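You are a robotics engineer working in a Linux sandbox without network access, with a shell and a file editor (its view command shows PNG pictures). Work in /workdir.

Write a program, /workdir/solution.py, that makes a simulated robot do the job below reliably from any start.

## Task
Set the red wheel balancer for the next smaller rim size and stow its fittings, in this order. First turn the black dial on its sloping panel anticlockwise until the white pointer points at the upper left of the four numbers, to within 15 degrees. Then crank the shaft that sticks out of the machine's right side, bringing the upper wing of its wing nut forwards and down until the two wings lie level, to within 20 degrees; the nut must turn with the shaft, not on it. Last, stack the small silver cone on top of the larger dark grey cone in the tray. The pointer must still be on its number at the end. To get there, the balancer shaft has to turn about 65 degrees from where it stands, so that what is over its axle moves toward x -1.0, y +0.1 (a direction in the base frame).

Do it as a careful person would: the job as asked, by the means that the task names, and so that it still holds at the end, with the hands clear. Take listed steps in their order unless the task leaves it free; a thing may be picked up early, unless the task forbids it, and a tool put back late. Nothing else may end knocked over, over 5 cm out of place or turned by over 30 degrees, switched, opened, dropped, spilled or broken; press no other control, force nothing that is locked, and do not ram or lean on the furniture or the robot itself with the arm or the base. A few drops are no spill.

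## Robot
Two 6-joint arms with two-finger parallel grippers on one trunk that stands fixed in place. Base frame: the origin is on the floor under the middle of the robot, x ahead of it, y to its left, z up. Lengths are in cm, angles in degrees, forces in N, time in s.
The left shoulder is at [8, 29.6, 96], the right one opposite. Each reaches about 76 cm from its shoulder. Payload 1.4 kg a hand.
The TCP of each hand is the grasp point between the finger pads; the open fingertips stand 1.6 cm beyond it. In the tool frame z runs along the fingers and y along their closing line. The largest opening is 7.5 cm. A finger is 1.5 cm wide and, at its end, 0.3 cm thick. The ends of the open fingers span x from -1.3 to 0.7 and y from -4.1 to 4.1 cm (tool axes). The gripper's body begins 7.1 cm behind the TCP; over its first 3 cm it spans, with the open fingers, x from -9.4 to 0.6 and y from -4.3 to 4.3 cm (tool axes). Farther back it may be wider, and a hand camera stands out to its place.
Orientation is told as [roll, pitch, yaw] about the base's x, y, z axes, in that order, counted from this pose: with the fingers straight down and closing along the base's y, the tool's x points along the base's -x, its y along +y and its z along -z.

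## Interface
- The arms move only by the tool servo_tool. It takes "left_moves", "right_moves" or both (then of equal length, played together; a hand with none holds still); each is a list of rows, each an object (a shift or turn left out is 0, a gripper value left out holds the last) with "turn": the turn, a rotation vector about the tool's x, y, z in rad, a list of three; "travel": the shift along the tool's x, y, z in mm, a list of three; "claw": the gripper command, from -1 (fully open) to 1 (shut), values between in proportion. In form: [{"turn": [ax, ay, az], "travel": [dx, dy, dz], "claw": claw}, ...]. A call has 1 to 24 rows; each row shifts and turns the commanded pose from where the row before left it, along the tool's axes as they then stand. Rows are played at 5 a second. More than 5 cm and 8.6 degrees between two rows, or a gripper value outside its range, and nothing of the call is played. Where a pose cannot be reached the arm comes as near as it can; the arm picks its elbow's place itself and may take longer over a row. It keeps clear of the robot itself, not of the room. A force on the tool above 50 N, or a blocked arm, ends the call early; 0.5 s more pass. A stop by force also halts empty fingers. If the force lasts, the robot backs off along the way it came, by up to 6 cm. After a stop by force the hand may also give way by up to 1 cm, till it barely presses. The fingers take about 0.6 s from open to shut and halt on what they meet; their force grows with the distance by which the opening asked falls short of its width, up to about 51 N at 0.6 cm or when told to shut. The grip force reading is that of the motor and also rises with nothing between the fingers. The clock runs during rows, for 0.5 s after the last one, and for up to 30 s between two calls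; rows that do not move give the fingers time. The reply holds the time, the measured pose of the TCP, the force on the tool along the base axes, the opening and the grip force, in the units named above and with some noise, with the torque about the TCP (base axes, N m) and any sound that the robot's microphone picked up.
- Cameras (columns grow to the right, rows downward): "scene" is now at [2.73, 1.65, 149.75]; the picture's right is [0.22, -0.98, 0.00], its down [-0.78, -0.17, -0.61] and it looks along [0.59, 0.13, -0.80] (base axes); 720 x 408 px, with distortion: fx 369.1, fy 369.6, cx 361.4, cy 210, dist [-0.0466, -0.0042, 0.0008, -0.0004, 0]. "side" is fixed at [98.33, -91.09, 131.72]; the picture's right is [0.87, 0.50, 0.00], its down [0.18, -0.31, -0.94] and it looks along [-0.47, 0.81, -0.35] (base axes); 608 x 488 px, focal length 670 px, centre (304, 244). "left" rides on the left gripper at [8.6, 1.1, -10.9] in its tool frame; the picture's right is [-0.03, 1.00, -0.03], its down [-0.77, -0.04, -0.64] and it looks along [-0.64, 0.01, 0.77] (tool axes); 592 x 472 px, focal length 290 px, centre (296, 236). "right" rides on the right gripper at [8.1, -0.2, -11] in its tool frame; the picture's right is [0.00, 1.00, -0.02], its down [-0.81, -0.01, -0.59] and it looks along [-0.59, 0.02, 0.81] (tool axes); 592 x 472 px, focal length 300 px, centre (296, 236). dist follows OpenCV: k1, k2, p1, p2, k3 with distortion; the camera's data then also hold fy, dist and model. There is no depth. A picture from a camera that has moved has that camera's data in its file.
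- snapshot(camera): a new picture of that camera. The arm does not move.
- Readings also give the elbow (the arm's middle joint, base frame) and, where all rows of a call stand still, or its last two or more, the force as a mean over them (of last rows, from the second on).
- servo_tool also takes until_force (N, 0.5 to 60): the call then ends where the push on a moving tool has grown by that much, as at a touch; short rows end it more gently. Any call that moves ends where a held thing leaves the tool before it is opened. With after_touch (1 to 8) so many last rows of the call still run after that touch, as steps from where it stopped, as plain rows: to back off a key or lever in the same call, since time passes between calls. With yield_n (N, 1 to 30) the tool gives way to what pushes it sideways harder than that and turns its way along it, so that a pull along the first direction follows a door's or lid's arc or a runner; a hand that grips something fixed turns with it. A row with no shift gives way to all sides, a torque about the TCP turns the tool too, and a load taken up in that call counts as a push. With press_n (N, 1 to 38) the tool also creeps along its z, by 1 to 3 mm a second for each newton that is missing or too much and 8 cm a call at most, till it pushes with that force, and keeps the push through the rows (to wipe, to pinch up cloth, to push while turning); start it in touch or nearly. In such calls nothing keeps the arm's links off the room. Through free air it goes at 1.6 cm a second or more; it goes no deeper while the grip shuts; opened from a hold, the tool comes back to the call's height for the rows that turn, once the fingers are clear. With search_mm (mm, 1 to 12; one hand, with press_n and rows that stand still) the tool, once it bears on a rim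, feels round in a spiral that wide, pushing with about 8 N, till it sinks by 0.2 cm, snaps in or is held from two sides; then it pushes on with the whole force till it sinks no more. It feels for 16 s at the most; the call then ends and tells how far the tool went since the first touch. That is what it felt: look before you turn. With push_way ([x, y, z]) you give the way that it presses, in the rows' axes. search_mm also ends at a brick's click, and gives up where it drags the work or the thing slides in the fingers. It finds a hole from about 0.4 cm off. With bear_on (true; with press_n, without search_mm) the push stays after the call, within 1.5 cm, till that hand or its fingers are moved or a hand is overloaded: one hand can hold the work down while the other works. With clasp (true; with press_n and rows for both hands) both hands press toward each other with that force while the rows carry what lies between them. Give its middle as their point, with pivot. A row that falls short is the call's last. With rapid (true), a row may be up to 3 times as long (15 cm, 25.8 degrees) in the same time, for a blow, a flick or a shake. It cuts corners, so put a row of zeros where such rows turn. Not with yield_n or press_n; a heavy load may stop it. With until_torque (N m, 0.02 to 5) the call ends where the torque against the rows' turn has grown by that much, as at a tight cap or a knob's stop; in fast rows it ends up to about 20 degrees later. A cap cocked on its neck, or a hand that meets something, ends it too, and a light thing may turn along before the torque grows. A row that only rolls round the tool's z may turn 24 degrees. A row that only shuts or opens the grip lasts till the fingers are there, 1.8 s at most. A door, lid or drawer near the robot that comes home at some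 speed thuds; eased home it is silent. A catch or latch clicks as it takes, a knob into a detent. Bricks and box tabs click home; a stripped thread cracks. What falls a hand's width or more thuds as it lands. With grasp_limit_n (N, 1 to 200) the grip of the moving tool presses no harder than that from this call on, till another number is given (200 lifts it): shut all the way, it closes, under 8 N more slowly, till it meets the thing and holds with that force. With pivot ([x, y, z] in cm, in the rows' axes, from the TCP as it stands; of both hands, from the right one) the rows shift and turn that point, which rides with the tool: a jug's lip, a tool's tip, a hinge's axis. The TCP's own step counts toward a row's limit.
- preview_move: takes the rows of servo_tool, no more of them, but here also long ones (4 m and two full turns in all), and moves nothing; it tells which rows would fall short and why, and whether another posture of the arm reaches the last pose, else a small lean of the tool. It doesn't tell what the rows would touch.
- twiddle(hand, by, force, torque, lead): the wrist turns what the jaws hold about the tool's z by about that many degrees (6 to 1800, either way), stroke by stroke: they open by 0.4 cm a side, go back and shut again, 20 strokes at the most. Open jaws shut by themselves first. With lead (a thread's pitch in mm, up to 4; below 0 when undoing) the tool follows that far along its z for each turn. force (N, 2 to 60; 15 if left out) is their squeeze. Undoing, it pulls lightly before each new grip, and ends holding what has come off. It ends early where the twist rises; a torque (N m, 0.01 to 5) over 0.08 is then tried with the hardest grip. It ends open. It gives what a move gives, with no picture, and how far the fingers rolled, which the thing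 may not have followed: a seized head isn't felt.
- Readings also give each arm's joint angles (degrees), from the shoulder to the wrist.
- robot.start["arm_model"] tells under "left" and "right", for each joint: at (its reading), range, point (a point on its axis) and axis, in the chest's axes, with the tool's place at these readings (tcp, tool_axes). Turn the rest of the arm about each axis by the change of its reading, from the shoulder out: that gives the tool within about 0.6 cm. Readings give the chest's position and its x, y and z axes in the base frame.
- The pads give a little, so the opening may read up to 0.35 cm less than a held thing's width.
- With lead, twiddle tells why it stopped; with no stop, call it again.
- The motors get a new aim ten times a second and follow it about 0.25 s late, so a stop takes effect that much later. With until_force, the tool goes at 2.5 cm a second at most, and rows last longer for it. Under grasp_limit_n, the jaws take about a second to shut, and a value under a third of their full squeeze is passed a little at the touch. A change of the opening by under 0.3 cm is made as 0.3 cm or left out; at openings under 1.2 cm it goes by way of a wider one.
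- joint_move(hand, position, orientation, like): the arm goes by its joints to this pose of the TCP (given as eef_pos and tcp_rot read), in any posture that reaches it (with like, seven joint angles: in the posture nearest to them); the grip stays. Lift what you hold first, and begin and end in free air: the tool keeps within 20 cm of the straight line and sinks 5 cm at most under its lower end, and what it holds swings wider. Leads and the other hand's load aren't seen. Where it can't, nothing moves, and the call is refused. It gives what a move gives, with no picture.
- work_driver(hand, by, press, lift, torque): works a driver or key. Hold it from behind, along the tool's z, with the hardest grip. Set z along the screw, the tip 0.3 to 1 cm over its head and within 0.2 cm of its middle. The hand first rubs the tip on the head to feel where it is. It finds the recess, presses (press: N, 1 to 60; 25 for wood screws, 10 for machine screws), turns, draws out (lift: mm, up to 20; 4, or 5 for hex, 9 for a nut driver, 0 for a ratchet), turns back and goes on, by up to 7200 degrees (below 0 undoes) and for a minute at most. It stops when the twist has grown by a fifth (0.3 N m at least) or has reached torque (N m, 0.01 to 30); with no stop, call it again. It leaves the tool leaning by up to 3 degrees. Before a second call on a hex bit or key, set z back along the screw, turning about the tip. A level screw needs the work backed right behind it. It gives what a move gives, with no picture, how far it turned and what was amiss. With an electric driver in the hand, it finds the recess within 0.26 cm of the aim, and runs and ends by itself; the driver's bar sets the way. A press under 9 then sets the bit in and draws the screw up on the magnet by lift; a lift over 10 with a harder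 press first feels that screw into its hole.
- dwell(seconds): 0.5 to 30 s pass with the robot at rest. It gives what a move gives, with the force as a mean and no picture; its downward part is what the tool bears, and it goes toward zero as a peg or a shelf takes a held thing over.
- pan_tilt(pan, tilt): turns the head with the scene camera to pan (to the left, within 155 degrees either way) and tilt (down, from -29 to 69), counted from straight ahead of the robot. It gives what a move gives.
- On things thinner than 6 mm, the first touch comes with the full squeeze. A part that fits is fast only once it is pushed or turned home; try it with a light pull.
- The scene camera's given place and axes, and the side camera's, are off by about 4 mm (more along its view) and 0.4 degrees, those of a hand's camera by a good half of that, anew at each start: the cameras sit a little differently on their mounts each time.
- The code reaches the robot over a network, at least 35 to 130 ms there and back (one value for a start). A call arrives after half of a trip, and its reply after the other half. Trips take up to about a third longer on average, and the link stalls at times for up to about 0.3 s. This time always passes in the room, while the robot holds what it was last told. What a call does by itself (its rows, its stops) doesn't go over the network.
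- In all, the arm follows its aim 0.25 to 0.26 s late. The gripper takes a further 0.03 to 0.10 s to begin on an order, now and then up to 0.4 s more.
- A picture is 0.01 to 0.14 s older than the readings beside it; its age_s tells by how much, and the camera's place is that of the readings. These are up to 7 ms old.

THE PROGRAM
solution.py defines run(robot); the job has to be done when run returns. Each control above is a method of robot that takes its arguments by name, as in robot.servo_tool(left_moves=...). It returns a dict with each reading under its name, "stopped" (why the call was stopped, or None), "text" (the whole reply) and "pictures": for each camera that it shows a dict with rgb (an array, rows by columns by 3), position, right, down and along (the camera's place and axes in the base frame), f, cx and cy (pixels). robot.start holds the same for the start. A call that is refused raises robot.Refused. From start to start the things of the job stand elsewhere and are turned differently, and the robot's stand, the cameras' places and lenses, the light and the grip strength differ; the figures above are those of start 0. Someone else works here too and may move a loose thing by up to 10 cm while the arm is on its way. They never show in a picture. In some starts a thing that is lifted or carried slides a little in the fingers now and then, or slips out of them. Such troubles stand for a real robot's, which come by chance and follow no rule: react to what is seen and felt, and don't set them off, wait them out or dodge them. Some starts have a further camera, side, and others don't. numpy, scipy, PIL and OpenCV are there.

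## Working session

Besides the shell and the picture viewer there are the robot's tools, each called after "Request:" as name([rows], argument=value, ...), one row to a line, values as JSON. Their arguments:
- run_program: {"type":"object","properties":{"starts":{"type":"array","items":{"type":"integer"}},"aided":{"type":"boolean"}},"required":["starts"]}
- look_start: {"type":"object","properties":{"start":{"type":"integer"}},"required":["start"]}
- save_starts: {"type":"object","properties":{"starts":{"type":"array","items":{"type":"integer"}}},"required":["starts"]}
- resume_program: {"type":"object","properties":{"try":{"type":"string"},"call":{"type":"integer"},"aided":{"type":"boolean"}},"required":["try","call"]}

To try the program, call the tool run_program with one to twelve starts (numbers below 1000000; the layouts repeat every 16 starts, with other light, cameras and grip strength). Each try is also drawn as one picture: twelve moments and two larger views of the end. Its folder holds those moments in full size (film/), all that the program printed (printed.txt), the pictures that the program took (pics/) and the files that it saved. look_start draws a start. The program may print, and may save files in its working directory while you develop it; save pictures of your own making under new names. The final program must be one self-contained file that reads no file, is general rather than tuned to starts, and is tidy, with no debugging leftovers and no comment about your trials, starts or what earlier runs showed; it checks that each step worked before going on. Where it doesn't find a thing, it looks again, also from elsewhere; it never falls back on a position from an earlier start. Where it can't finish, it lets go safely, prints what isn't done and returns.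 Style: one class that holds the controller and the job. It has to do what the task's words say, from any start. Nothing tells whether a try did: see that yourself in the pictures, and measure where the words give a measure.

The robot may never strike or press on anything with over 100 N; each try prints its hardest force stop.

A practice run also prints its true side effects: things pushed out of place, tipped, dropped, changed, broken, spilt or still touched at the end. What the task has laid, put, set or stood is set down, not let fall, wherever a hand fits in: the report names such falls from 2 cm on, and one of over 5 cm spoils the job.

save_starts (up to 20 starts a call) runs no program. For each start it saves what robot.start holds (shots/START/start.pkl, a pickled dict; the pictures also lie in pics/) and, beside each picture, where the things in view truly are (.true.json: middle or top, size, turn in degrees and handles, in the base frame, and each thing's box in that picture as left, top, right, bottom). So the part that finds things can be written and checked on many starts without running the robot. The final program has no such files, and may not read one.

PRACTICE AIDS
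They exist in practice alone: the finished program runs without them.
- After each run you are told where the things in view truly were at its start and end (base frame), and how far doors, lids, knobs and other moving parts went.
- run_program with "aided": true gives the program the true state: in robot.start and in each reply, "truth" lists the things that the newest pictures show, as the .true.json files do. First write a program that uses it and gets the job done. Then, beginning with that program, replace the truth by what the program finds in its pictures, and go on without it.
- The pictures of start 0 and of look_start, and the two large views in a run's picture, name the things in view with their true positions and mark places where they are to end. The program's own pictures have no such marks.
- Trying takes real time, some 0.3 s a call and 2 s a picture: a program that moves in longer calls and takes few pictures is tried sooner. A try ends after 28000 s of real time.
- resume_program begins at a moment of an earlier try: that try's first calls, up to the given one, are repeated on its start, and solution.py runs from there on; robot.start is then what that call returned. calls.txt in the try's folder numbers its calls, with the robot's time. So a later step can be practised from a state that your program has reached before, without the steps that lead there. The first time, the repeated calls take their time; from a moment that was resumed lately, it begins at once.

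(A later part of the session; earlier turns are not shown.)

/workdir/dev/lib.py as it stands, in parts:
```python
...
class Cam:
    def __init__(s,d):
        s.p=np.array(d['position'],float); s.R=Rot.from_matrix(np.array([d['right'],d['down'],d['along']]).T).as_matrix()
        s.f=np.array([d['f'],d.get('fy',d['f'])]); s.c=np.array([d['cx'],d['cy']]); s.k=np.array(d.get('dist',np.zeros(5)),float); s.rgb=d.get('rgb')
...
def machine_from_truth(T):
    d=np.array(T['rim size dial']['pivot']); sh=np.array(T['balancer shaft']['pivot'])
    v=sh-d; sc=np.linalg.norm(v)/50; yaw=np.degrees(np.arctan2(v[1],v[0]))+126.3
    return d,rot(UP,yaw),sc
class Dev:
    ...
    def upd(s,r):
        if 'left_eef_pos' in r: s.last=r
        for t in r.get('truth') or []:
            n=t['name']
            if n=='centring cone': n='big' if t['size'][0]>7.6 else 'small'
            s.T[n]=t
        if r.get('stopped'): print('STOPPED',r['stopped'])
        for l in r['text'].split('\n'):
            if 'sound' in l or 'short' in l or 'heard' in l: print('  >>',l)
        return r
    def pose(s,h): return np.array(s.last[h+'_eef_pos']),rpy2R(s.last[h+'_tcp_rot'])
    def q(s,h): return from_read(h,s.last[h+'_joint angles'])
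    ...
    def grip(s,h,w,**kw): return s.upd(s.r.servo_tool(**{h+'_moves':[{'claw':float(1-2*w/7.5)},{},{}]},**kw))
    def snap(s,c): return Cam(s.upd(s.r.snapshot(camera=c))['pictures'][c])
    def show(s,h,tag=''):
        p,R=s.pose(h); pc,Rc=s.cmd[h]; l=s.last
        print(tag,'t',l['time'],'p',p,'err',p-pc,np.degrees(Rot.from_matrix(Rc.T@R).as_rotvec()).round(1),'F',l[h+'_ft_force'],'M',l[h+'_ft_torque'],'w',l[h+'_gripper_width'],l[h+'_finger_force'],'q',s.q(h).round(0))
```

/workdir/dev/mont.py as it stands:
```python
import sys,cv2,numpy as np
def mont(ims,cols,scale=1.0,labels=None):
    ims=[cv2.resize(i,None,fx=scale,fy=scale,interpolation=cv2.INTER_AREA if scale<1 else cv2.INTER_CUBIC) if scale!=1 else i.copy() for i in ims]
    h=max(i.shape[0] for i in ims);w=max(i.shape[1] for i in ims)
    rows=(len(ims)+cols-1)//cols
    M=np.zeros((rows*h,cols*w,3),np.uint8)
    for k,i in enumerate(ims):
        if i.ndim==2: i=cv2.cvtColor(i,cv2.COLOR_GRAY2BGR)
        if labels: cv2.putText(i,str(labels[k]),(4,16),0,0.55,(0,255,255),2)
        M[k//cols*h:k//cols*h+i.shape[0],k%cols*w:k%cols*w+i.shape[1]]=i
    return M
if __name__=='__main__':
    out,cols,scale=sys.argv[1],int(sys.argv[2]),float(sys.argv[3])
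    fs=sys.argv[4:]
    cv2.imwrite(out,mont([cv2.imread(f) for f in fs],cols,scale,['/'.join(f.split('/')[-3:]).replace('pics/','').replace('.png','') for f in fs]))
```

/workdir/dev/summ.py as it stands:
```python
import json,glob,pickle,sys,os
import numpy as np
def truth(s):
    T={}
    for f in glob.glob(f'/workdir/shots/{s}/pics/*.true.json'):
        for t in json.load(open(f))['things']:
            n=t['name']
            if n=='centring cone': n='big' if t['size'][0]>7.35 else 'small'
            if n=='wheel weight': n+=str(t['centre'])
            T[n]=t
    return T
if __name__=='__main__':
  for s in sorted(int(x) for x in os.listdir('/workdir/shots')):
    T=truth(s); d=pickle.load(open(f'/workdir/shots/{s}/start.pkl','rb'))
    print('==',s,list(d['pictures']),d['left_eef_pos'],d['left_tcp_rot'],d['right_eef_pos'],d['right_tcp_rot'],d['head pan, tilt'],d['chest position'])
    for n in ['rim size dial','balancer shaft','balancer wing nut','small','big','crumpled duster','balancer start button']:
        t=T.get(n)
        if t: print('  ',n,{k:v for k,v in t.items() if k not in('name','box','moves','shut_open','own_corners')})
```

View /workdir/view/m1.png

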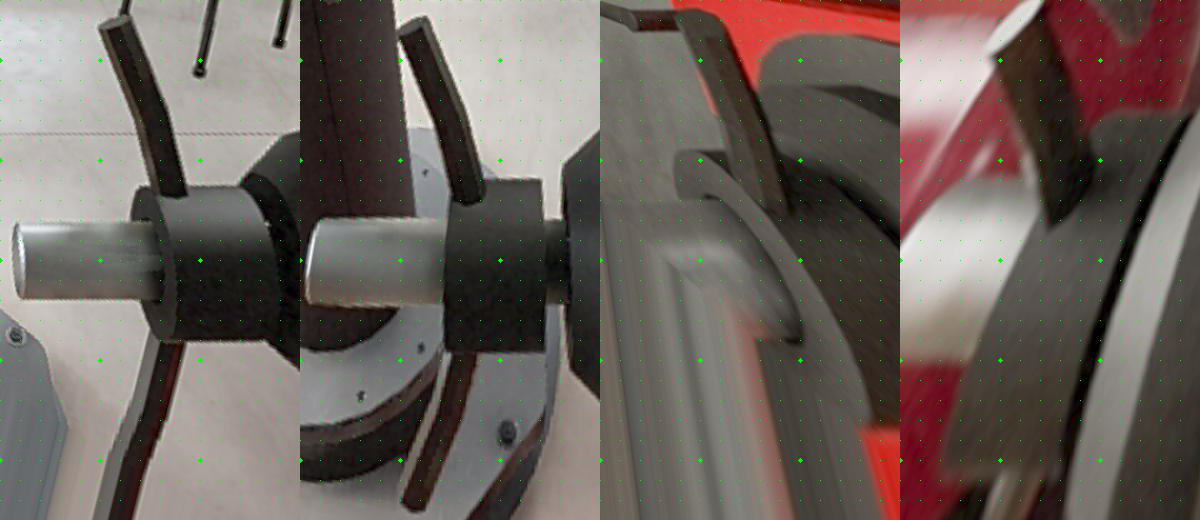

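```bash
mkdir -p /workdir/src && cd /workdir/src && cat > a_head.py <<'EOF'
"""Wheel balancer: set the rim-size dial, crank the shaft level, stack the cones.

The head camera finds the balancer by fitting a model of convex solids to the
edges in its picture. The hand cameras fit the same model and so tell where the
hands really are. Lengths are in cm, angles in degrees.

Machine frame: origin at the dial's foot, x toward the machine's back, y to its
left, z up; its lengths are those of a machine of scale 1.
"""
import itertools
from types import SimpleNamespace

import cv2
import numpy as np
from scipy.spatial import ConvexHull
from scipy.spatial.transform import Rotation

# ------------------------------------------------------------------ geometry

AHEAD, LEFT, UP = np.eye(3)


def norm(v):
    return np.linalg.norm(v, axis=-1)


def unit(v):
    return np.asarray(v, float) / norm(v)[..., None]


def dot(a, b):
    return (a * b).sum(-1)


def spin(vector):
    """Rotation matrix of a rotation vector given in degrees."""
    vector = np.asarray(vector, float)
    turn = Rotation.from_rotvec(vector.reshape(-1, 3), degrees=True)
    return turn.as_matrix().reshape(vector.shape + (3,))


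def apply(matrix, vector):
    return np.einsum("...ij,...j->...i", matrix, vector)


def swing(start, toward, angle):
    """The direction `start` turned by `angle` toward the direction `toward`."""
    angle = np.radians(angle)[..., None]
    return np.cos(angle) * start + np.sin(angle) * toward


def tool_axes(z, y):
    """Tool orientation with the fingers along z, closing as nearly along y as can be."""
    x = unit(np.cross(y, z))
    z = np.broadcast_to(unit(z), x.shape)
    return np.stack([x, np.cross(z, x), z], -1)


def box(x, y, z):
    return np.array(list(itertools.product(x, y, z)), float)


def drum(profile, sides=24):
    """Corners of a body of revolution about z, from (z, radius) pairs."""
    ring = swing(AHEAD, LEFT, np.arange(sides) * 360 / sides)
    return np.concatenate([radius * ring + z * UP for z, radius in profile])


def solid(corners, colour=(np.nan,) * 3):
    """A convex solid. One without a colour hides things but offers no edges."""
    hull = ConvexHull(corners)
    return SimpleNamespace(corners=corners, hull=hull, colour=np.array(colour, float),
                           planes=np.unique(hull.equations.round(5), axis=0))


def gap(solids, points):
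    """Lower bound on the distance from each point to the nearest solid."""
    flat = points.reshape(-1, 3).T
    gaps = [(s.planes[:, :3] @ flat + s.planes[:, 3:]).max(0) for s in solids]
    return np.min(gaps, 0).reshape(points.shape[:-1])


# ---------------------------------------------------------------------- arms
# A posture is (azimuth, shoulder, elbow, wrist pitch, wrist yaw, roll).

HANDS = ("left", "right")
MIRROR = {"left": -1, "right": 1}
MOUNT = {"left": np.array([6., 30, 96]), "right": np.array([6., -30, 96])}
SHOULDER_OUT, UPPER_ARM, FOREARM, WRIST, PALM, TCP_ASIDE = 2, 26.4, 25.23, 7.4, 16.63, 4.4
STRAIGHT = 13.76                 # elbow reading of the stretched arm
LIMITS = np.array([[-148, -88, STRAIGHT, -88, -88, -118], [148, 118, 175, 88, 88, 118]])
PARK = {hand: np.array([-65. * MIRROR[hand], -18, 95, 75, 0, 0]) for hand in HANDS}
OPEN = 7.5
BEAM = box((-7.5, 15.6), (-43.7, 43.7), (78.5, 85.4))
TRUNK = [solid(BEAM), solid(box((-4, 14), (-8.5, 8.5), (0, 80))), solid(box((-7, 4), (-4, 4), (80, 165)))]
# Outline of one finger as the hand camera sees it (tool axes, y from its pad).
FINGER_OUTLINE = np.array([(-3.44, -.07, -2.63), (-.55, -.07, 1.46), (.56, -.07, 1.43),
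                           (.59, .23, 1.59), (.83, .64, -1.61), (.94, 1.7, -4.43)])
# Arm faults: six joint offsets, shift and lean of the mount, sag of three joints.
FAULT_MEAN = np.array([0.] * 11 + [.3, .5, .6])
FAULT_SPREAD = np.array([1.2, 1.5, 1.5, 3.5, 3, 3, 1.5, 1.2, .8, .6, .6, .4, .6, .6])


def chain(hand, q):
    """TCP, tool axes, joint places and joint axes of postures q."""
    azimuth, shoulder, elbow, pitch, yaw, roll = np.moveaxis(np.asarray(q, float), -1, 0)
    out = swing(AHEAD, LEFT, azimuth)
    across = np.cross(UP, out)
    along = swing(UP, out, shoulder + elbow + pitch)
    under = np.cross(across, along)
    z = swing(along, across, yaw)
    x = swing(under, np.cross(z, under), roll)
    links = [0 * out, SHOULDER_OUT * out, UPPER_ARM * swing(UP, out, shoulder),
             FOREARM * swing(UP, out, shoulder + elbow - STRAIGHT), WRIST * along, 0 * out]
    places = MOUNT[hand] + np.cumsum(np.stack(links, -2), -2)
    axes = np.stack([UP + 0 * out, across, across, across, -under, z], -2)
    return places[..., 5, :] + PALM * z + TCP_ASIDE * x, np.stack([x, np.cross(z, x), z], -1), places, axes


def inverse(hand, tcp, axes):
    """Postures that read as the given poses; the arm is stretched toward what it cannot reach."""
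    x, z = axes[..., 0], axes[..., 2]
    hub = tcp - TCP_ASIDE * x - PALM * z - MOUNT[hand]
    azimuth = np.arctan2(hub[..., 1], hub[..., 0])
    out = swing(AHEAD, LEFT, np.degrees(azimuth))
    lean = (np.arctan2(dot(z, out), z[..., 2])) % (2 * np.pi)
    far = dot(hub, out) - SHOULDER_OUT - WRIST * np.sin(lean)
    high = hub[..., 2] - WRIST * np.cos(lean)
    bend = np.arccos(np.clip((far ** 2 + high ** 2 - UPPER_ARM ** 2 - FOREARM ** 2) / (2 * UPPER_ARM * FOREARM), -1, 1))
    shoulder = np.arctan2(far, high) - np.arctan2(FOREARM * np.sin(bend), UPPER_ARM + FOREARM * np.cos(bend))
    elbow = bend + np.radians(STRAIGHT)
    yaw = np.arcsin(np.clip(dot(z, np.cross(UP, out)), -1, 1))
    under = swing(out, -UP, np.degrees(lean))
    roll = np.arctan2(dot(x, np.cross(z, under)), dot(x, under))
    return np.degrees(np.stack([azimuth, shoulder, elbow, lean - shoulder - elbow, yaw, roll], -1))


def slack(q):
    """How far postures keep from their nearest joint limit."""
    return np.minimum(q - LIMITS[0], LIMITS[1] - q).min(-1)


def fault_effect(hand, q):
    """Matrix that turns the arm's faults into the shift and turn of its TCP."""
    tcp, _, places, axes = chain(hand, q)
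    tcp = tcp[..., None, :]
    joints = np.concatenate([np.radians(np.cross(axes, tcp - places)), axes], -1)
    frame = np.eye(3) + 0 * tcp
    shift = np.concatenate([frame, 0 * frame], -1)
    lean = np.concatenate([np.radians(np.cross(frame, tcp - MOUNT[hand])), frame], -1)[..., :2, :]
    far = dot(np.concatenate([places[..., 1:5, :], tcp], -2), np.cross(axes[..., 1:2, :], UP))
    loads = far @ np.array([[-3.3, 1.2, .9, .8, .4], [0, -2.1, .9, .8, .4], [0, 0, -3.6, 2.4, 1.2]]).T / 50
    return np.concatenate([joints, shift, lean, joints[..., 1:4, :] * loads[..., None]], -2).swapaxes(-1, -2)


def hand_balls(width):
    """Balls (x, y, z, radius in tool axes) that fill the hand; the first two are the fingertips."""
    finger = np.array([(.1, .2, 1.1, .5), (-.4, .2, -.2, .8), (0, .4, -2, .8), (-2.6, .4, -2.7, .8), (-.5, 1.2, -4.5, 1.2),
                       (-4.4, .8, -4.6, 1.3), (-4.4, 2.8, -6.3, 1.3), (-1, 2.8, -6.5, 1.3), (-8, 1, -6.3, 1.4)])
    fingers = ((finger + [0, width / 2, 0, 0])[:, None] * [[1, 1, 1, 1], [1, -1, 1, 1]]).reshape(-1, 4)
    body = [(x, y, -7.9, 1.6) for x in (-1, -4.4, -7.8) for y in (-2.9, 2.9)]
    wrist = [(-4.4, 0, -11, 3), (-4.4, 0, -14, 3), (-4.4, 0, -17, 3.3)]
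    camera = [(9, 0, -12.2, 2.3), (5.5, 0, -12.3, 1), (2, 0, -12.3, 1)]
    return np.concatenate([fingers, body, wrist, camera])


def hand_hulls(width):
    """Corners (tool axes) of the solids that the hand hides from its own camera."""
    finger = np.concatenate([box((-.9, .9), (-.25, .6), (1.9,)), box((-9.6, .9), (-.25, 4.3), (-7, -5))]) + width / 2 * LEFT
    return [box((-9.6, .8), (-5, 5), (-9, -6.5)), finger, finger * [1, -1, 1]]


# ------------------------------------------------------------------- machine

ROOM, BLACK, RED, GREY = (130, 125, 115), (25, 25, 25), (190, 25, 25), (125, 127, 115)
WHITE, GREEN, YELLOW = (225, 222, 220), (35, 150, 75), (220, 175, 25)
PANEL_UP, PANEL_OUT = swing(AHEAD, UP, 42), swing(UP, -AHEAD, 42)
PANEL = np.array([PANEL_UP, LEFT, PANEL_OUT])
DIAL_HEIGHT = 93
KNOB_RADIUS, KNOB_HEIGHT = 1.7, 2.1
UPPER_LEFT = 40                  # the number's place, anticlockwise from the dial's top
AXLE = np.array([-26.67, 0, -21.7])
WING = ((3, -46.2), (7.8, -47.4), (11.9, -49.3))     # (radius, y) along a wing
TRAY_FLOOR = -6.72


def on_shaft(*profile):
    return drum(profile) @ np.array([UP, AHEAD, LEFT]) + AXLE


def wing_point(angle, radius):
    """A point on the wing that leans `angle` from upright toward the machine's front."""
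    return AXLE + radius * swing(UP, -AHEAD, angle) + np.interp(radius, *zip(*WING)) * LEFT


KNOB = solid(drum([(-.15, 1.6), (KNOB_HEIGHT, KNOB_RADIUS)]) @ PANEL, BLACK)
DUSTER = solid(np.concatenate([box((-30, -12), (-8, 16), (TRAY_FLOOR,)), box((-27, -16), (-6, 11), (1.9,))]))
BALANCER = [
    solid(box((-44.71, 14.22), (-12.35, 35.97), (-94, -13.21)), RED),            # body
    solid(box((-50.36, 16.58), (-14.4, 43.56), (-13.21, -7.38)), BLACK),         # cap
    solid(box((-50.38, -9.23), (-14.52, 45.32), (-7.38, -6.07)), BLACK),         # tray
    solid(np.concatenate([box((-7.78, 16.58), (-14.4, 17.16), (-7.38,)),
                          box((8.26, 16.58), (-14.4, 17.16), (7.06,))]), BLACK),  # console
    solid(box((-7.14, 11), (17.16, 38.59), (-7.38, 8.87)), RED),                 # pedestal
    solid(box((-9.89, 13), (13.65, 41.02), (8.87, 10.87)), BLACK),               # its top
    solid(box((-7.19, -7.14), (23.58, 34.11), (-2.04, 6.93)), WHITE),            # its label
    solid(box((-1.5, 5), (4, 52), (18, 55))),                                    # monitor
    solid(box((-7.95, 7.49), (-14.58, 8.22), (-.23, -.18)) @ PANEL, GREY),       # panel
    solid(drum([(-.18, 3.73), (-.15, 3.73)], 32) @ PANEL, WHITE),                # dial scale
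    solid((drum([(.4, 1.2), (1.31, 1.2)]) + [-2.11, -10.86, 0]) @ PANEL, GREEN),
    solid((drum([(.4, 1.2), (1.31, 1.2)]) + [4.82, -10.86, 0]) @ PANEL, YELLOW),
    solid(on_shaft((-12.35, 3.24), (-21.63, 3.24)), BLACK),
    solid(on_shaft((-21.63, 2.16), (-42.89, 2.16)), BLACK),
    solid(on_shaft((-27.68, 3.07), (-29.66, 5.58), (-33.97, 5.58)), BLACK),
    solid(on_shaft((-33.97, 8.7), (-35.33, 8.7)), BLACK),                        # flange
    solid(on_shaft((-35.33, 6.13), (-39.11, 6.13), (-41.7, 4.09)), BLACK),
    solid(on_shaft((-42.89, 3.46), (-47.48, 3.46)), BLACK),                      # nut
    solid(on_shaft((-47.48, 1.85), (-53.7, 1.85))),                              # bare end
]
SURROUNDINGS = [solid(box((8, 60), (-75, -22), (-30, 90))), solid(box((9, 14), (-24, -13), (-24, -16))),
                solid(box((-90, 40), (62, 90), (-95, 90)))]                      # hood, its hinge, wall
WING_SWEEP = solid(on_shaft((-45.5, 8), (-48, 12.5), (-50, 12.5)))
TRAY_LOAD = solid(box((-50, -25), (-14, 45), (TRAY_FLOOR, -2.5)))


# -------------------------------------------------------------------- vision

def make_view(picture):
    """A picture with its camera. Its tones are evened out so that edges in the dark count too."""
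    axes = np.array([picture["right"], picture["down"], picture["along"]]).T
    return SimpleNamespace(
        eye=np.array(picture["position"], float), axes=Rotation.from_matrix(axes).as_matrix(),
        focal=np.array([picture["f"], picture.get("fy", picture["f"])]),
        centre=np.array([picture["cx"], picture["cy"]]) - .5, dist=np.array(picture.get("dist", np.zeros(5))),
        image=16 * np.sqrt(np.asarray(picture["rgb"], np.float32) + 6))


def placed(view, eye, axes):
    return SimpleNamespace(**{**vars(view), "eye": eye, "axes": axes})


def project(view, points):
    local = (points - view.eye) @ view.axes
    flat = local[..., :2] / np.maximum(local[..., 2:], 1e-3)
    if view.dist.any():
        k1, k2, p1, p2, k3 = view.dist
        r2 = np.minimum(dot(flat, flat), 3)[..., None]
        skew = np.array([p2, p1])
        flat = flat * (1 + r2 * (k1 + r2 * (k2 + r2 * k3)) + 2 * (flat @ skew)[..., None]) + r2 * skew
    return flat * view.focal + view.centre


def blur(image, sigma):
    return cv2.GaussianBlur(image, (0, 0), sigma)


def sample(image, pixels):
    grid = pixels.reshape(-1, pixels.shape[-2], 2).astype(np.float32)
    values = cv2.remap(image, grid, None, cv2.INTER_LINEAR, borderMode=cv2.BORDER_REPLICATE)
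    return values.reshape(pixels.shape[:-1] + image.shape[2:])


def in_picture(image, pixels, border=3):
    return ((pixels > border) & (pixels < np.array(image.shape[1::-1]) - 1 - border)).all(-1)


def first_hit(solids, eye, rays):
    """Index of the solid that each ray meets first, or -1."""
    nearest, index = np.full(rays.shape[:-1], np.inf), np.full(rays.shape[:-1], -1)
    for k, s in enumerate(solids):
        rate = rays @ s.planes[:, :3].T
        at = -(s.planes[:, :3] @ eye + s.planes[:, 3]) / np.where(rate == 0, 1e-12, rate)
        enter, leave = np.where(rate < 0, at, 0).max(-1), np.where(rate >= 0, at, np.inf).min(-1)
        hit = (0 < enter) & (enter < np.minimum(leave, nearest))
        nearest[hit], index[hit] = enter[hit], k
    return index


def outline(solids, eye, step):
    """Visible contour points, `step` radians apart: places, tangents, outward normals, colour steps."""
    parts = []
    for k, s in enumerate(solids):
        if np.isnan(s.colour[0]):
            continue
        front = s.hull.equations @ np.append(eye, 1) > 0
        face, corner = np.nonzero(front[:, None] & ~front[s.hull.neighbors])
        a, b = (s.corners[s.hull.simplices[face, (corner + i) % 3]] for i in (1, 2))
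        lengths = norm(unit(a - eye) - unit(b - eye))
        starts = np.append(0, np.cumsum(lengths))
        at = np.arange(step / 2, starts[-1], step)
        edge = np.searchsorted(starts, at) - 1
        points = a[edge] + (b - a)[edge] * ((at - starts[edge]) / lengths[edge])[:, None]
        tangents = unit(b - a)[edge]
        outward = unit(np.cross(tangents, points - eye))
        outward *= np.sign(dot(points - s.corners.mean(0), outward))[:, None]
        parts.append((points, tangents, outward, np.full(len(at), k)))
    points, tangents, outward, owner = map(np.concatenate, zip(*parts))
    colours = np.array([s.colour for s in solids] + [ROOM])
    inner, close, farther = (first_hit(solids, eye, unit(points - eye) + side * outward) for side in (-.0008, .0008, .006))
    change = colours[close] - colours[owner]
    good = (inner == owner) & (norm(change) > 30) & (colours[close] == colours[farther]).all(1)
    return np.stack([points[good], tangents[good], outward[good], unit(change[good])])


def edge_pixels(draw, x, edges):
    """Pixels and outward normals of the edges, as draw(x, points) shows them."""
    points, tangents, outward = edges[:3]
    pixels = draw(x, points)
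    normals = unit(draw(x, points + .05 * tangents) - pixels + 1e-12)[..., ::-1] * [1, -1]
    return pixels, normals * np.sign(dot(draw(x, points + .05 * outward) - pixels, normals))[..., None]


def pixel_rates(draw, x, points):
    """Derivatives of the points' pixels by each parameter."""
    return (draw(x + 1e-3 * np.eye(len(x)), points) - draw(x, points)) / 1e-3


def nearest_edges(image, pixels, normals, changes, reach):
    """Offset along each normal to the best colour step within reach, and its weight."""
    steps = np.arange(-reach - 1, reach + 2.)
    profile = dot(sample(image, pixels[:, None] + steps[:, None] * normals[:, None]), changes[:, None])
    slope = (profile[:, 2:] - profile[:, :-2]) / 2
    peak = (slope[:, 1:-1] >= slope[:, 2:]) & (slope[:, 1:-1] > slope[:, :-2])
    merit = peak * np.sqrt(slope[:, 1:-1].clip(0)) * np.exp(-.7 * (steps[2:-2] / reach) ** 2)
    best = merit.argmax(1)
    before, top, after = (slope[np.arange(len(pixels)), best + i] for i in range(3))
    found = (merit.max(1) > 0) & in_picture(image, pixels)
    offset = steps[best + 2] + .5 * (before - after) / np.minimum(before - 2 * top + after, -1e-6)
    return offset * found, ((top - 3) / 12).clip(0, 1) * found


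def refine(image, draw, edges, x, mean, cov, reaches):
    """Pull parameters x onto the picture's edges, given their prior mean and covariance."""
    prior = np.linalg.inv(cov)
    for reach in reaches:
        pixels, normals = edge_pixels(draw, x, edges)
        offset, weight = nearest_edges(image, pixels, normals, edges[3], reach)
        rates = dot(pixel_rates(draw, x, edges[0]), normals)
        step = np.zeros(len(x))
        for share in (1, .7, .5, .5):
            weighted = rates * weight * (1 - ((offset - step @ rates) / (share * reach)) ** 2).clip(0) ** 2 / 4
            step = np.linalg.solve(weighted @ rates.T + prior, weighted @ offset + prior @ (mean - x))
        x = x + step
    matched = weight @ (np.abs(offset - step @ rates) < 1.3)
    return SimpleNamespace(x=x, information=weighted @ rates.T, matched=matched,
                           share=matched / max(in_picture(image, pixels).sum(), 1))


def search(image, draw, edges, mean, cov, rng, tries=2500):
    """A few distinct parameter sets whose edges roughly fit the picture, coarse to fine."""
    edges = edges[:, ::max(1, edges.shape[1] // 200)]
    rates = pixel_rates(draw, mean, edges[0]).reshape(len(mean), -1)
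    metric = rates @ rates.T / edges.shape[1]
    guesses = rng.multivariate_normal(mean, cov, tries)
    for width, keep in ((9, 20), (6, 20), (4, 20), (2.5, 5)):
        soft = blur(image, .6 * width)
        pixels, normals = edge_pixels(draw, guesses, edges)
        change = dot(sample(soft, pixels + width * normals) - sample(soft, pixels - width * normals), edges[3])
        merit = np.where(in_picture(image, pixels), np.tanh(change / 60), .2).mean(1)
        best = []
        for guess in guesses[np.argsort(-merit)[:400]]:
            if len(best) < keep and all((guess - b) @ metric @ (guess - b) > width ** 2 for b in best):
                best.append(guess)
        scatter = np.linalg.inv(metric * len(mean) / (1.2 * width) ** 2 + 3 * np.linalg.inv(cov))
        guesses = np.concatenate([best, np.repeat(best, 50, 0) + rng.multivariate_normal(0 * mean, scatter, 50 * len(best))])
    return best


def fit_model(image, draw, edges_at, mean, cov, rng):
    """Best fit of a model whose visible edges are edges_at(x); None if too little of it shows."""
    def shown(x, border):
        edges = edges_at(x)
        return edges[:, in_picture(image, draw(x, edges[0]), border)]

    sharp = blur(image, .8)
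    edges = shown(mean, -30)
    if edges.shape[1] < 40:
        return None
    rough = max((refine(sharp, draw, edges, x, mean, cov, (8, 5, 3)) for x in search(image, draw, edges, mean, cov, rng)),
                key=lambda fit: fit.matched)
    edges = shown(rough.x, 0)
    return refine(sharp, draw, edges, rough.x, mean, 9 * cov, (6, 4, 3, 3)) if edges.shape[1] >= 40 else None


def fit_balancer(view, x, spread, rng):
    """Fit the balancer's (x, y, z, yaw, scale in percent) to a view of the head camera."""
    def draw(x, points):
        axes = spin(x[..., 3:4] * UP) * x[..., 4, None, None] / 100
        return project(view, x[..., None, :3] + points @ axes.swapaxes(-1, -2))

    def edges_at(x):
        def local(points):
            return (points - x[:3]) @ spin(x[3] * UP) * 100 / x[4]
        return outline(BALANCER + [KNOB, DUSTER, solid(local(BEAM))], local(view.eye), 4 / view.focal[0])

    # The machine may be shifted, swung about the robot, or larger along with its whole workplace.
    modes = np.array([[1, 0, 0, 0, 0], [0, 1, 0, 0, 0], [0, 0, 1, 0, 0],
                      [*np.radians(np.cross(UP, x[:3])), 1, 0], [*x[:3] / x[4], 0, 1]]) * np.array(spread)[:, None]
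    return fit_model(view.image, draw, edges_at, x, modes.T @ modes, rng)


def pointer_angle(view):
    """Angle of the dial's pointer, anticlockwise from the top; None if it doesn't show."""
    angles = np.arange(-180., 180)
    along, across = swing(PANEL_UP, LEFT, angles), swing(LEFT, -PANEL_UP, angles)
    bar = (KNOB_HEIGHT + .1) * PANEL_OUT + np.linspace(.6, 1.45, 8)[:, None] * along[:, None]
    light = blur(view.image, .8).min(-1)
    left, middle, right = (sample(light, project(view, bar + side * across[:, None])) for side in (-.36, 0, .36))
    ridge = (middle - (left + right) / 2).mean(1)
    ridge = np.mean([np.roll(ridge, shift) for shift in range(-6, 7)], 0)
    return angles[ridge.argmax()] if ridge.max() > 15 else None
EOF
cat > b_ctl.py <<'EOF'


# ----------------------------------------------------------------------- job

class BalancerJob:
    """Drives the robot through the job. A step that cannot be done raises RuntimeError."""

    def __init__(self, robot):
        self.robot = robot
        self.readings = robot.start
        self.rng = np.random.default_rng(0)
        self.origin = self.heading = self.scale = None
        self.sightings = {hand: [] for hand in HANDS}
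        self.faults = {hand: FAULT_MEAN for hand in HANDS}
        self.camera_shift = {hand: self.find_camera_shift(hand) for hand in HANDS}
        for hand in HANDS:
            # Pointing straight down, a hand is read within some millimetres.
            self.sightings[hand].append((self.posture(hand), np.zeros(6), np.diag([.6] * 3 + [20] * 3) ** 2))

    # Frames and readings.

    def to_base(self, points):
        return self.origin + self.scale * np.asarray(points) @ self.heading.T

    def to_machine(self, points):
        return (points - self.origin) @ self.heading / self.scale

    def read_pose(self, hand):
        turn = Rotation.from_euler("xyz", self.readings[hand + "_tcp_rot"], degrees=True)
        return np.array(self.readings[hand + "_eef_pos"]), turn.as_matrix() * [-1, 1, -1]

    def posture(self, hand):
        return inverse(hand, *self.read_pose(hand))

    def width(self, hand):
        return self.readings[hand + "_gripper_width"]

    def true_pose(self, hand, q=None):
        """Where the TCP really is in postures q, or now."""
        q = self.posture(hand) if q is None else q
        tcp, axes, _, _ = chain(hand, q)
        error = fault_effect(hand, q) @ self.faults[hand]
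        return tcp + error[..., :3], spin(error[..., 3:]) @ axes

    def solve(self, hand, tcp, axes):
        """Postures that really bring the TCP to the given poses."""
        q = inverse(hand, tcp, axes)
        for _ in range(3):
            error = fault_effect(hand, q) @ self.faults[hand]
            q = inverse(hand, tcp - error[..., :3], spin(-error[..., 3:]) @ axes)
        return q

    # Looking.

    def find_camera_shift(self, hand):
        """How far the hand's camera sits from its told place, by the outline of the fingers."""
        tcp, axes = self.read_pose(hand)
        view = make_view(self.robot.snapshot(camera=hand)["pictures"][hand])
        view = placed(view, (view.eye - tcp) @ axes, axes.T @ view.axes)
        at = np.concatenate([np.linspace(.05, .95, 10), [1.3, 1.7, 2.3, 2.7], np.linspace(3.05, 4.95, 16)])
        sides = np.diff(FINGER_OUTLINE, axis=0)[at.astype(int)]
        points = FINGER_OUTLINE[at.astype(int)] + (at % 1)[:, None] * sides + self.width(hand) / 2 * LEFT
        points, sides = (np.concatenate([a, a * [1, -1, 1]]) for a in (points, unit(sides)))
        shift = np.zeros(3)
        for width, spread in ((2.5, 1), (1.5, .3), (1, .1), (1, .04)):
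            soft = blur(view.image, .8 * width)
            shifts = shift + self.rng.normal(0, spread, (1200, 3)) * [.2, .2, .5] @ view.axes.T
            pixels = project(view, points - shifts[:, None])
            normals = unit(project(view, points + .05 * sides - shifts[:, None]) - pixels)[..., ::-1] * [width, -width]
            change = norm(sample(soft, pixels + normals) - sample(soft, pixels - normals))
            shift = shifts[np.sqrt(change + 4).mean(1).argmax()]
        return shift

    def estimate_faults(self, hand, q):
        """Fit the arm's faults to its sightings, above all those near posture q. Returns their covariance."""
        information = np.diag(FAULT_SPREAD ** -2)
        pull = information @ FAULT_MEAN
        for seen_at, error, cov in self.sightings[hand]:
            doubt = .06 + .25 * min(1, np.abs(seen_at - q).max() / 50)
            effect = fault_effect(hand, seen_at)
            weighted = effect.T @ np.linalg.inv(cov + np.diag([doubt] * 3 + [2 * doubt] * 3) ** 2)
            information, pull = information + weighted @ effect, pull + weighted @ error
        self.faults[hand] = np.linalg.solve(information, pull)
        return np.linalg.inv(information)

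    def glance(self, hand):
        """A view of the hand's camera in the machine frame; view.hand holds the solids of the hand."""
        view = make_view(self.robot.snapshot(camera=hand)["pictures"][hand])
        tcp, axes = self.read_pose(hand)
        view.in_hand = placed(view, (view.eye - tcp) @ axes + self.camera_shift[hand], axes.T @ view.axes)
        return self.carried(hand, view, *self.true_pose(hand))

    def carried(self, hand, view, tcp, axes):
        """The view in the machine frame, if the hand has the given pose."""
        view = placed(view, self.to_machine(tcp + axes @ view.in_hand.eye), self.heading.T @ axes @ view.in_hand.axes)
        view.hand = [solid(self.to_machine(tcp + hull @ axes.T)) for hull in hand_hulls(self.width(hand))]
        return view

    def look(self, hand):
        """Like glance, but first learn from the balancer's edges where the hand really is."""
        view = self.glance(hand)
        q = self.posture(hand)
        tcp, axes = self.read_pose(hand)

        def draw(x, points):
            return project(view.in_hand, (self.to_base(points) - tcp - x[..., None, :3]) @ spin(x[..., 3:]) @ axes)

        def view_at(x):
            return self.carried(hand, view, tcp + x[:3], spin(x[3:]) @ axes)

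        def edges_at(x):
            moved = view_at(x)
            solids = BALANCER + [KNOB, DUSTER, solid(self.to_machine(BEAM))] + moved.hand
            return outline(solids, moved.eye, 4 / view.focal[0])

        effect = fault_effect(hand, q)
        cov = effect @ self.estimate_faults(hand, q) @ effect.T + np.diag([.25] * 3 + [.5] * 3) ** 2
        fit = fit_model(view.image, draw, edges_at, effect @ self.faults[hand], cov, self.rng)
        view.located = bool(fit and fit.matched > 60 and fit.share > .45)
        self.fit = fit  # DEV
        if view.located:
            self.sightings[hand].append((q, fit.x, np.linalg.inv(fit.information + .01 * np.eye(6))))
            self.estimate_faults(hand, q)
        return view_at(effect @ self.faults[hand])

    # Moving.

    def servo(self, hand, rows, **options):
        """Play rows; False if they were stopped."""
        for first in range(0, len(rows), 24):
            self.readings = self.robot.servo_tool(**{hand + "_moves": rows[first:first + 24]}, **options)
            if self.readings["stopped"]:
                return False
        return True

    def play(self, hand, path, step=4., **options):
        """Shift the hand's command as the path of postures does, by `step` cm a row at most."""
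        rows = []
        for a, b in zip(path, path[1:]):
            for count in itertools.count(1):
                tcp, axes, _, _ = chain(hand, np.linspace(a, b, count + 1))
                back = axes[:-1].swapaxes(1, 2)
                travel, turn = apply(back, np.diff(tcp, axis=0)), Rotation.from_matrix(back @ axes[1:]).as_rotvec()
                if norm(travel).max() < step and norm(turn).max() < np.radians(8.4) and np.abs(b - a).max() < 12 * count:
                    break
            rows += [{"travel": (10 * t).tolist(), "turn": w.tolist()} for t, w in zip(travel, turn)]
        return self.servo(hand, rows + [{}], **options)

    def go(self, hand, *postures, **options):
        """Move from where the hand is read through the postures."""
        return self.play(hand, [self.posture(hand), *postures], **options)

    def grip(self, hand, width, force=200):
        self.servo(hand, [{"claw": float(1 - 2 * width / OPEN)}, {}, {}], grasp_limit_n=force)
        return self.width(hand)

    def clearance(self, hand, q, width=OPEN, others=(KNOB, DUSTER, WING_SWEEP, TRAY_LOAD), skip=0):
        """Free room round the arm in postures q, leaving out the first `skip` balls of the hand."""
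        tcp, axes = self.true_pose(hand, q)
        _, _, places, joint_axes = chain(hand, q)
        _, shoulder, elbow, wrist, hub, _ = np.moveaxis(places, -2, 0)
        over = joint_axes[..., 4, :]
        arm = ([shoulder + t * (elbow - shoulder) for t in (.5, .75, 1)] + [elbow + t * (wrist - elbow) for t in (.2, .4, .6, .8, 1)]
               + [hub + 6.3 * over, (wrist + hub) / 2 + 3 * over])
        balls = hand_balls(width)[skip:]
        centres = np.concatenate([tcp[..., None, :] + balls[:, :3] @ axes.swapaxes(-1, -2), np.stack(arm, -2)], -2)
        radii = np.append(balls[:, 3], [4, 4, 5.5, 5, 4.5, 4, 3.5, 3.5, 4.3, 4])
        machine = self.scale * gap(BALANCER + SURROUNDINGS + list(others), self.to_machine(centres))
        return (np.minimum(machine, gap(TRUNK, centres)) - radii).min(-1)

    def travel(self, hand, goal):
        """Take the hand to a posture through free air, by way of another one if need be."""
        start = self.posture(hand)
        width = self.width(hand)
        need = min(4, self.clearance(hand, np.array([start, goal]), width).min() - .3)
        for spread in np.linspace(0, 60, 300):
            via = np.clip((start + goal) / 2 + self.rng.normal(0, spread, 6), LIMITS[0] + 3, LIMITS[1] - 3)
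            way = np.concatenate([np.linspace(start, via, 20), np.linspace(via, goal, 20)])
            away = np.minimum(np.abs(way - start).max(1), np.abs(way - goal).max(1))
            if (self.clearance(hand, way, width) >= np.minimum(4, need + .08 * (away - 15).clip(0))).all():
                if not self.go(hand, via, goal):
                    raise RuntimeError(f"the {hand} arm was stopped on its way")
                return
        raise RuntimeError(f"there is no free way for the {hand} arm")

    def clear_the_view(self):
        """Lift both hands off the work and swing them to the sides."""
        for hand in HANDS:
            tcp, axes = self.read_pose(hand)
            outward = unit((tcp - MOUNT[hand]) * [1, 1, 0])
            raised = inverse(hand, np.append(tcp[:2], max(tcp[2], 104)), spin(25 * np.cross(outward, UP)) @ axes)
            if not self.go(hand, np.clip(raised, LIMITS[0] + 2, LIMITS[1] - 2), PARK[hand]):
                raise RuntimeError(f"the {hand} arm was stopped on its way")
EOF
cd /workdir && cat > dev/t13.py <<'EOF'
import sys,glob,json,time,pickle; sys.path.insert(0,'/workdir/dev')
from summ import truth
from lib import machine_from_truth
exec(open('/workdir/src/a_head.py').read())
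def lv(png):
    d=json.load(open(png[:-4]+'.json')); d['rgb']=cv2.imread(png)[...,::-1].copy(); return make_view(d)
fs=[(s,f) for s in (2,3,5,9,10,14) for f in sorted(glob.glob(f'runs/004_start{s}/pics/*scene.png'))[1:]]+[(s,f'shots/{s}/pics/000_scene.png') for s in range(20)]
for s,f in fs:
    O,M,sc=machine_from_truth(truth(s)); tx=np.r_[O,np.degrees(np.arctan2(M[1,0],M[0,0])),100*sc]; v=lv(f); rng=np.random.default_rng(0); t=time.time(); fits=[]
    for yaw,e in [(y,e) for y in (10,-15,-40,-65) for e in ((80,20),(62,48))]:
        x=np.r_[.97*spin(yaw*UP)@[*e,93],yaw,97]
        fits.append(fit_balancer(v,x,(8,10,.7,9,5),rng))
    fits=sorted([a for a in fits if a],key=lambda a:-a.matched); b=fits[0]; good=[a for a in fits if np.abs(a.x-tx).max()<2]; bad=[a for a in fits if np.abs(a.x-tx).max()>=4]
    print(s,f[-13:-10],(b.x-tx).round(2),round(b.matched),round(b.share,2),'n good',len(good),'best bad',bad and (round(bad[0].matched),round(bad[0].share,2)),round(time.time()-t,1),flush=True)
EOF
OMP_NUM_THREADS=1 python3 dev/t13.py
```

```text
2 005 [-0.05  0.07 -0.18  0.31  0.64] 451 0.83 n good 5 best bad (65, np.float64(0.13)) 3.9
2 007 [ 0.21  0.01 -0.05  0.43  0.81] 406 0.78 n good 5 best bad (22, np.float64(0.1)) 3.9
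3 006 [-0.5   0.15 -0.26  0.25 -0.24] 403 0.82 n good 5 best bad (45, np.float64(0.14)) 3.8
3 008 [-0.55  0.15 -0.28  0.25 -0.26] 400 0.82 n good 5 best bad (49, np.float64(0.14)) 3.8
5 005 [-0.63  0.31  0.28  0.44 -0.65] 305 0.7 n good 2 best bad (113, np.float64(0.23)) 3.8
5 007 [-0.61  0.38  0.25  0.45 -0.67] 295 0.67 n good 2 best bad (128, np.float64(0.29)) 4.0
9 008 [-0.42 -0.64  0.4  -0.09  0.01] 317 0.69 n good 3 best bad (81, np.float64(0.15)) 4.1
9 010 [-0.25 -0.78  0.45 -0.08  0.03] 321 0.69 n good 3 best bad (86, np.float64(0.17)) 4.2
10 006 [-0.08 -0.48 -0.14  0.38 -0.49] 382 0.78 n good 3 best bad (109, np.float64(0.21)) 4.1
10 008 [-0.14 -0.29 -0.07  0.3  -0.46] 362 0.78 n good 4 best bad (92, np.float64(0.18)) 4.1
14 005 [-1.15  0.83  0.47  0.31 -0.62] 316 0.76 n good 5 best bad (41, np.float64(0.11)) 4.9
14 007 [-0.97  0.95  0.52  0.27 -0.6 ] 320 0.75 n good 5 best bad (43, np.float64(0.15)) 5.1
0 000 [ 0.59 -0.01  0.31  0.15  0.13] 330 0.64 n good 4 best bad (97, np.float64(0.18)) 4.1
1 000 [-0.42  0.04  0.75 -0.09 -0.25] 232 0.51 n good 4 best bad (91, np.float64(0.18)) 3.8
2 000 [ 0.14  0.02 -0.08  0.37  0.78] 403 0.74 n good 5 best bad (32, np.float64(0.12)) 3.8
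3 000 [-0.6   0.18 -0.3   0.28 -0.27] 383 0.78 n good 5 best bad (46, np.float64(0.12)) 4.2
4 000 [-0.08  0.26  0.79  0.48  0.05] 436 0.77 n good 6 best bad (62, np.float64(0.13)) 4.0
5 000 [-0.62  0.29  0.25  0.5  -0.67] 301 0.7 n good 3 best bad (138, np.float64(0.29)) 3.7
6 000 [ 0.35 -0.77 -0.45 -0.23 -0.05] 416 0.77 n good 5 best bad (47, np.float64(0.12)) 3.7
7 000 [ 0.11  0.02 -0.32  0.1   0.18] 355 0.77 n good 5 best bad (44, np.float64(0.14)) 4.0
8 000 [0.18 0.56 0.29 0.19 0.69] 370 0.73 n good 6 best bad (38, np.float64(0.13)) 3.6
9 000 [-0.37 -0.64  0.49 -0.04  0.1 ] 245 0.55 n good 3 best bad (83, np.float64(0.2)) 4.1
10 000 [-0.13 -0.49 -0.14  0.47 -0.5 ] 280 0.58 n good 4 best bad (64, np.float64(0.11)) 4.2
11 000 [ 0.67  0.28 -0.25  0.34  0.67] 316 0.74 n good 5 best bad (61, np.float64(0.15)) 4.4
12 000 [-1.15 -0.47  0.16  0.12 -0.25] 395 0.83 n good 4 best bad (113, np.float64(0.22)) 4.1
13 000 [ 0.15 -0.34 -0.16  0.13  0.5 ] 220 0.5 n good 3 best bad (78, np.float64(0.15)) 3.8
14 000 [-0.82  0.96  0.63  0.23 -0.44] 282 0.68 n good 4 best bad (62, np.float64(0.17)) 4.1
15 000 [-0.81 -0.7   0.33  0.18 -0.6 ] 205 0.46 n good 3 best bad (111, np.float64(0.24)) 3.9
16 000 [-0.19 -1.38  0.48 -0.08  0.32] 325 0.64 n good 4 best bad (45, np.float64(0.13)) 4.0
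17 000 [-0.9   0.4   0.78  0.6  -0.17] 285 0.51 n good 4 best bad (71, np.float64(0.18)) 3.7
18 000 [-0.    0.73 -0.4   0.71  0.44] 349 0.73 n good 5 best bad (47, np.float64(0.15)) 4.1
19 000 [-0.85 -0.23 -0.44 -0.16 -0.41] 432 0.77 n good 5 best bad (46, np.float64(0.14)) 3.8
```

```bash
cd /workdir/src && cat > c_dial.py <<'EOF'

    def find_balancer(self):
        """Find the balancer with the head camera, looking about if need be."""
        for pan, tilt in ((0, 50), (-30, 50), (30, 50), (0, 40), (0, 62)):
            view = self.head_view(pan, tilt)
            guesses = [np.array([*.97 * spin(yaw * UP) @ [*dial, DIAL_HEIGHT], yaw, 97])
                       for yaw in (25, 5, -15, -40, -65) for dial in ((78, 5), (80, 25), (62, 48))]
            fits = [fit for fit in (fit_balancer(view, x, (8, 10, .7, 9, 5), self.rng) for x in guesses) if fit]
            if not fits:
                continue
            x = max(fits, key=lambda fit: fit.matched).x
            middle = x[:3] + spin(x[3] * UP) @ [-22, -6, 0]
            view = self.head_view(np.degrees(np.arctan2(middle[1], middle[0])), 53)
            fit = fit_balancer(view, x, (1, 1, 1, 1, 1), self.rng)
            if fit and fit.matched > 150 and fit.share > .42:
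                self.origin, self.heading, self.scale = fit.x[:3], spin(fit.x[3] * UP), fit.x[4] / 100
                return
        raise RuntimeError("the balancer was not found")

    def head_view(self, pan, tilt):
        self.readings = self.robot.pan_tilt(pan=float(pan), tilt=float(tilt))
        return make_view(self.robot.snapshot(camera="scene")["pictures"]["scene"])

    # The dial. It may stand at the very end of the arm's reach, where the fingers
    # cannot get round it, so one fingertip rolls it by its near side.

    def rim_posture(self, hand, axes, angle, depth, back=0):
        """Posture with the fingertip nearer the panel `depth` inside the knob's rim, `angle` round from its near side."""
        fingers, closing = axes[..., 2], axes[..., 1]
        near = unit(dot(fingers, PANEL_OUT)[..., None] * PANEL_OUT - fingers)
        spot = .55 * KNOB_HEIGHT * PANEL_OUT + KNOB_RADIUS * swing(near, np.cross(PANEL_OUT, near), angle) - depth * near
        tip = (1.5 + back) * fingers - np.sign(dot(closing, PANEL_OUT))[..., None] * OPEN / 2 * closing
        return self.solve(hand, self.to_base(spot) - tip @ self.heading.T, self.heading @ axes)

    def plan_dial(self, hand):
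        """The best tool axes (machine frame) for rolling the knob, and their merit."""
        count = 1500
        inward = unit(-self.to_machine(MOUNT[hand]))
        best = np.concatenate([inward - .3 * UP, 0 * UP])
        for spread in (.3, .08):
            draws = best + self.rng.normal(0, spread, (count, 6))
            axes = tool_axes(draws[:, :3], (PANEL_OUT + draws[:, 3:]) * self.rng.choice([-1, 1], (count, 1)))
            q = np.array([self.rim_posture(hand, axes, angle, .4, back) for angle, back in ((-40, 0), (40, 0), (0, 3))])
            room = self.clearance(hand, q, others=(DUSTER, WING_SWEEP, TRAY_LOAD), skip=6).min(0)
            slant = np.degrees(np.arccos(-axes[:, :, 2] @ PANEL_OUT))
            askew = np.degrees(np.arcsin(np.abs(axes[:, :, 0] @ PANEL_OUT)))
            merit = (np.minimum(room, 2) + np.minimum(slack(q).min(0), 18) / 8 - 5 * (slack(q).min(0) <= 1)
                     - ((slant - 45) / 15) ** 2 - (askew / 15) ** 2)
            best = draws[merit.argmax()]
        k = merit.argmax()
        self.note = (room[k], slack(q).min(0)[k], slant[k], askew[k], q[0, k])  # DEV
        return merit.max(), axes[merit.argmax()]
EOF
cd /workdir && cat > dev/off.py <<'EOF'
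import sys,glob,json,time,pickle; sys.path.insert(0,'/workdir/dev')
from summ import truth
from lib import machine_from_truth
from mont import mont
exec(''.join(open(f).read() for f in sorted(glob.glob('/workdir/src/[a-y]_*.py'))))
np.set_printoptions(precision=1,suppress=True,linewidth=200)
def lv(png):
    d=json.load(open(png[:-4]+'.json')); d['rgb']=cv2.imread(png)[...,::-1].copy(); return make_view(d)
def job(st):
    j=BalancerJob.__new__(BalancerJob); j.rng=np.random.default_rng(0); j.origin,j.heading,j.scale=machine_from_truth(truth(st%16)); j.faults={h:FAULT_MEAN for h in HANDS}; return j
def toimg(v): return ((((v.image/16)**2-6).clip(0,255)/255)**.7*255).astype(np.uint8)[...,::-1].copy()
EOF
cat > dev/t14.py <<'EOF'
from off import *
for st in range(16):
    j=job(st); t=time.time(); o=[]
    for h in HANDS:
        m,ax=j.plan_dial(h); o.append((m,h,j.note))
    m,h,n=max(o); print(st,h,round(m,1),round(min(o)[0],1),np.array(n[:4]),n[4],round(time.time()-t,1))
EOF
OMP_NUM_THREADS=1 python3 dev/t14.py
```

```text
0 left 3.3 -3.0 [ 2.  38.4 35.1 10.8] [-21.5  60.   61.9  -2.9  43.2  51.7] 0.8
1 left 3.4 -3.0 [ 2.  29.6 35.9 10.1] [-17.5  64.4  54.9  -6.2  42.1  61.7] 0.6
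2 left 3.1 -3.0 [ 1.2 18.5 37.   1.9] [  8.7  67.7  32.2   0.3 -16.4 -79.4] 0.7
3 right 2.8 -4.5 [ 1.1 20.9 54.   6.2] [13.8 56.3 46.6  9.4  7.3 32. ] 0.6
4 right 3.5 -5.5 [ 2.  19.5 36.4  9.3] [ 18.9  56.8  56.3  -5.1 -40.6  97.9] 0.6
5 left 2.8 -3.4 [ 0.7 20.9 39.6  2.4] [-15.5  72.6  34.7 -10.    2.  -83.2] 0.7
6 left 2.8 -3.0 [ 0.7 19.5 39.7  2. ] [ -5.5  71.1  33.2  -7.4  -9.  -82.6] 0.6
7 right 2.2 -0.2 [ 1.1 18.2 44.9 16.1] [ 26.3  72.6  31.9  -5.6 -39.9  96.4] 0.6
8 right 3.5 -5.3 [ 2.  17.8 36.1  8.9] [ 21.5  64.7  36.7   8.7 -44.8  99.4] 0.7
9 left 2.7 0.7 [ 1.1 17.6 39.8  9.9] [-24.8  81.6  33.2 -13.4  -1.9  81. ] 0.6
10 left 3.2 -3.0 [ 1.8 29.6 35.   8.7] [-11.8  68.5  53.9  -8.4  39.6  58. ] 0.6
11 left 2.7 -3.6 [ 0.7 18.5 42.9  7. ] [  3.2  72.2  32.2 -10.1 -10.1 -86.9] 0.7
12 left 3.1 -3.7 [ 1.2 19.3 40.   8. ] [ -5.6  71.3  33.   -6.  -11.5 -83.8] 0.6
13 left 2.7 -3.0 [ 0.7 24.1 39.4  6.6] [  4.   76.1  37.8 -13.2 -18.8 -75.5] 0.7
14 right 4.2 -8.0 [ 2.  20.8 45.5  4.2] [-10.3  45.3  52.6  34.   20.    8.2] 0.7
15 left 3.1 -3.0 [ 1.5 18.5 34.5  6. ] [-25.3  70.3  46.6  -5.7  38.2  61. ] 0.7
```

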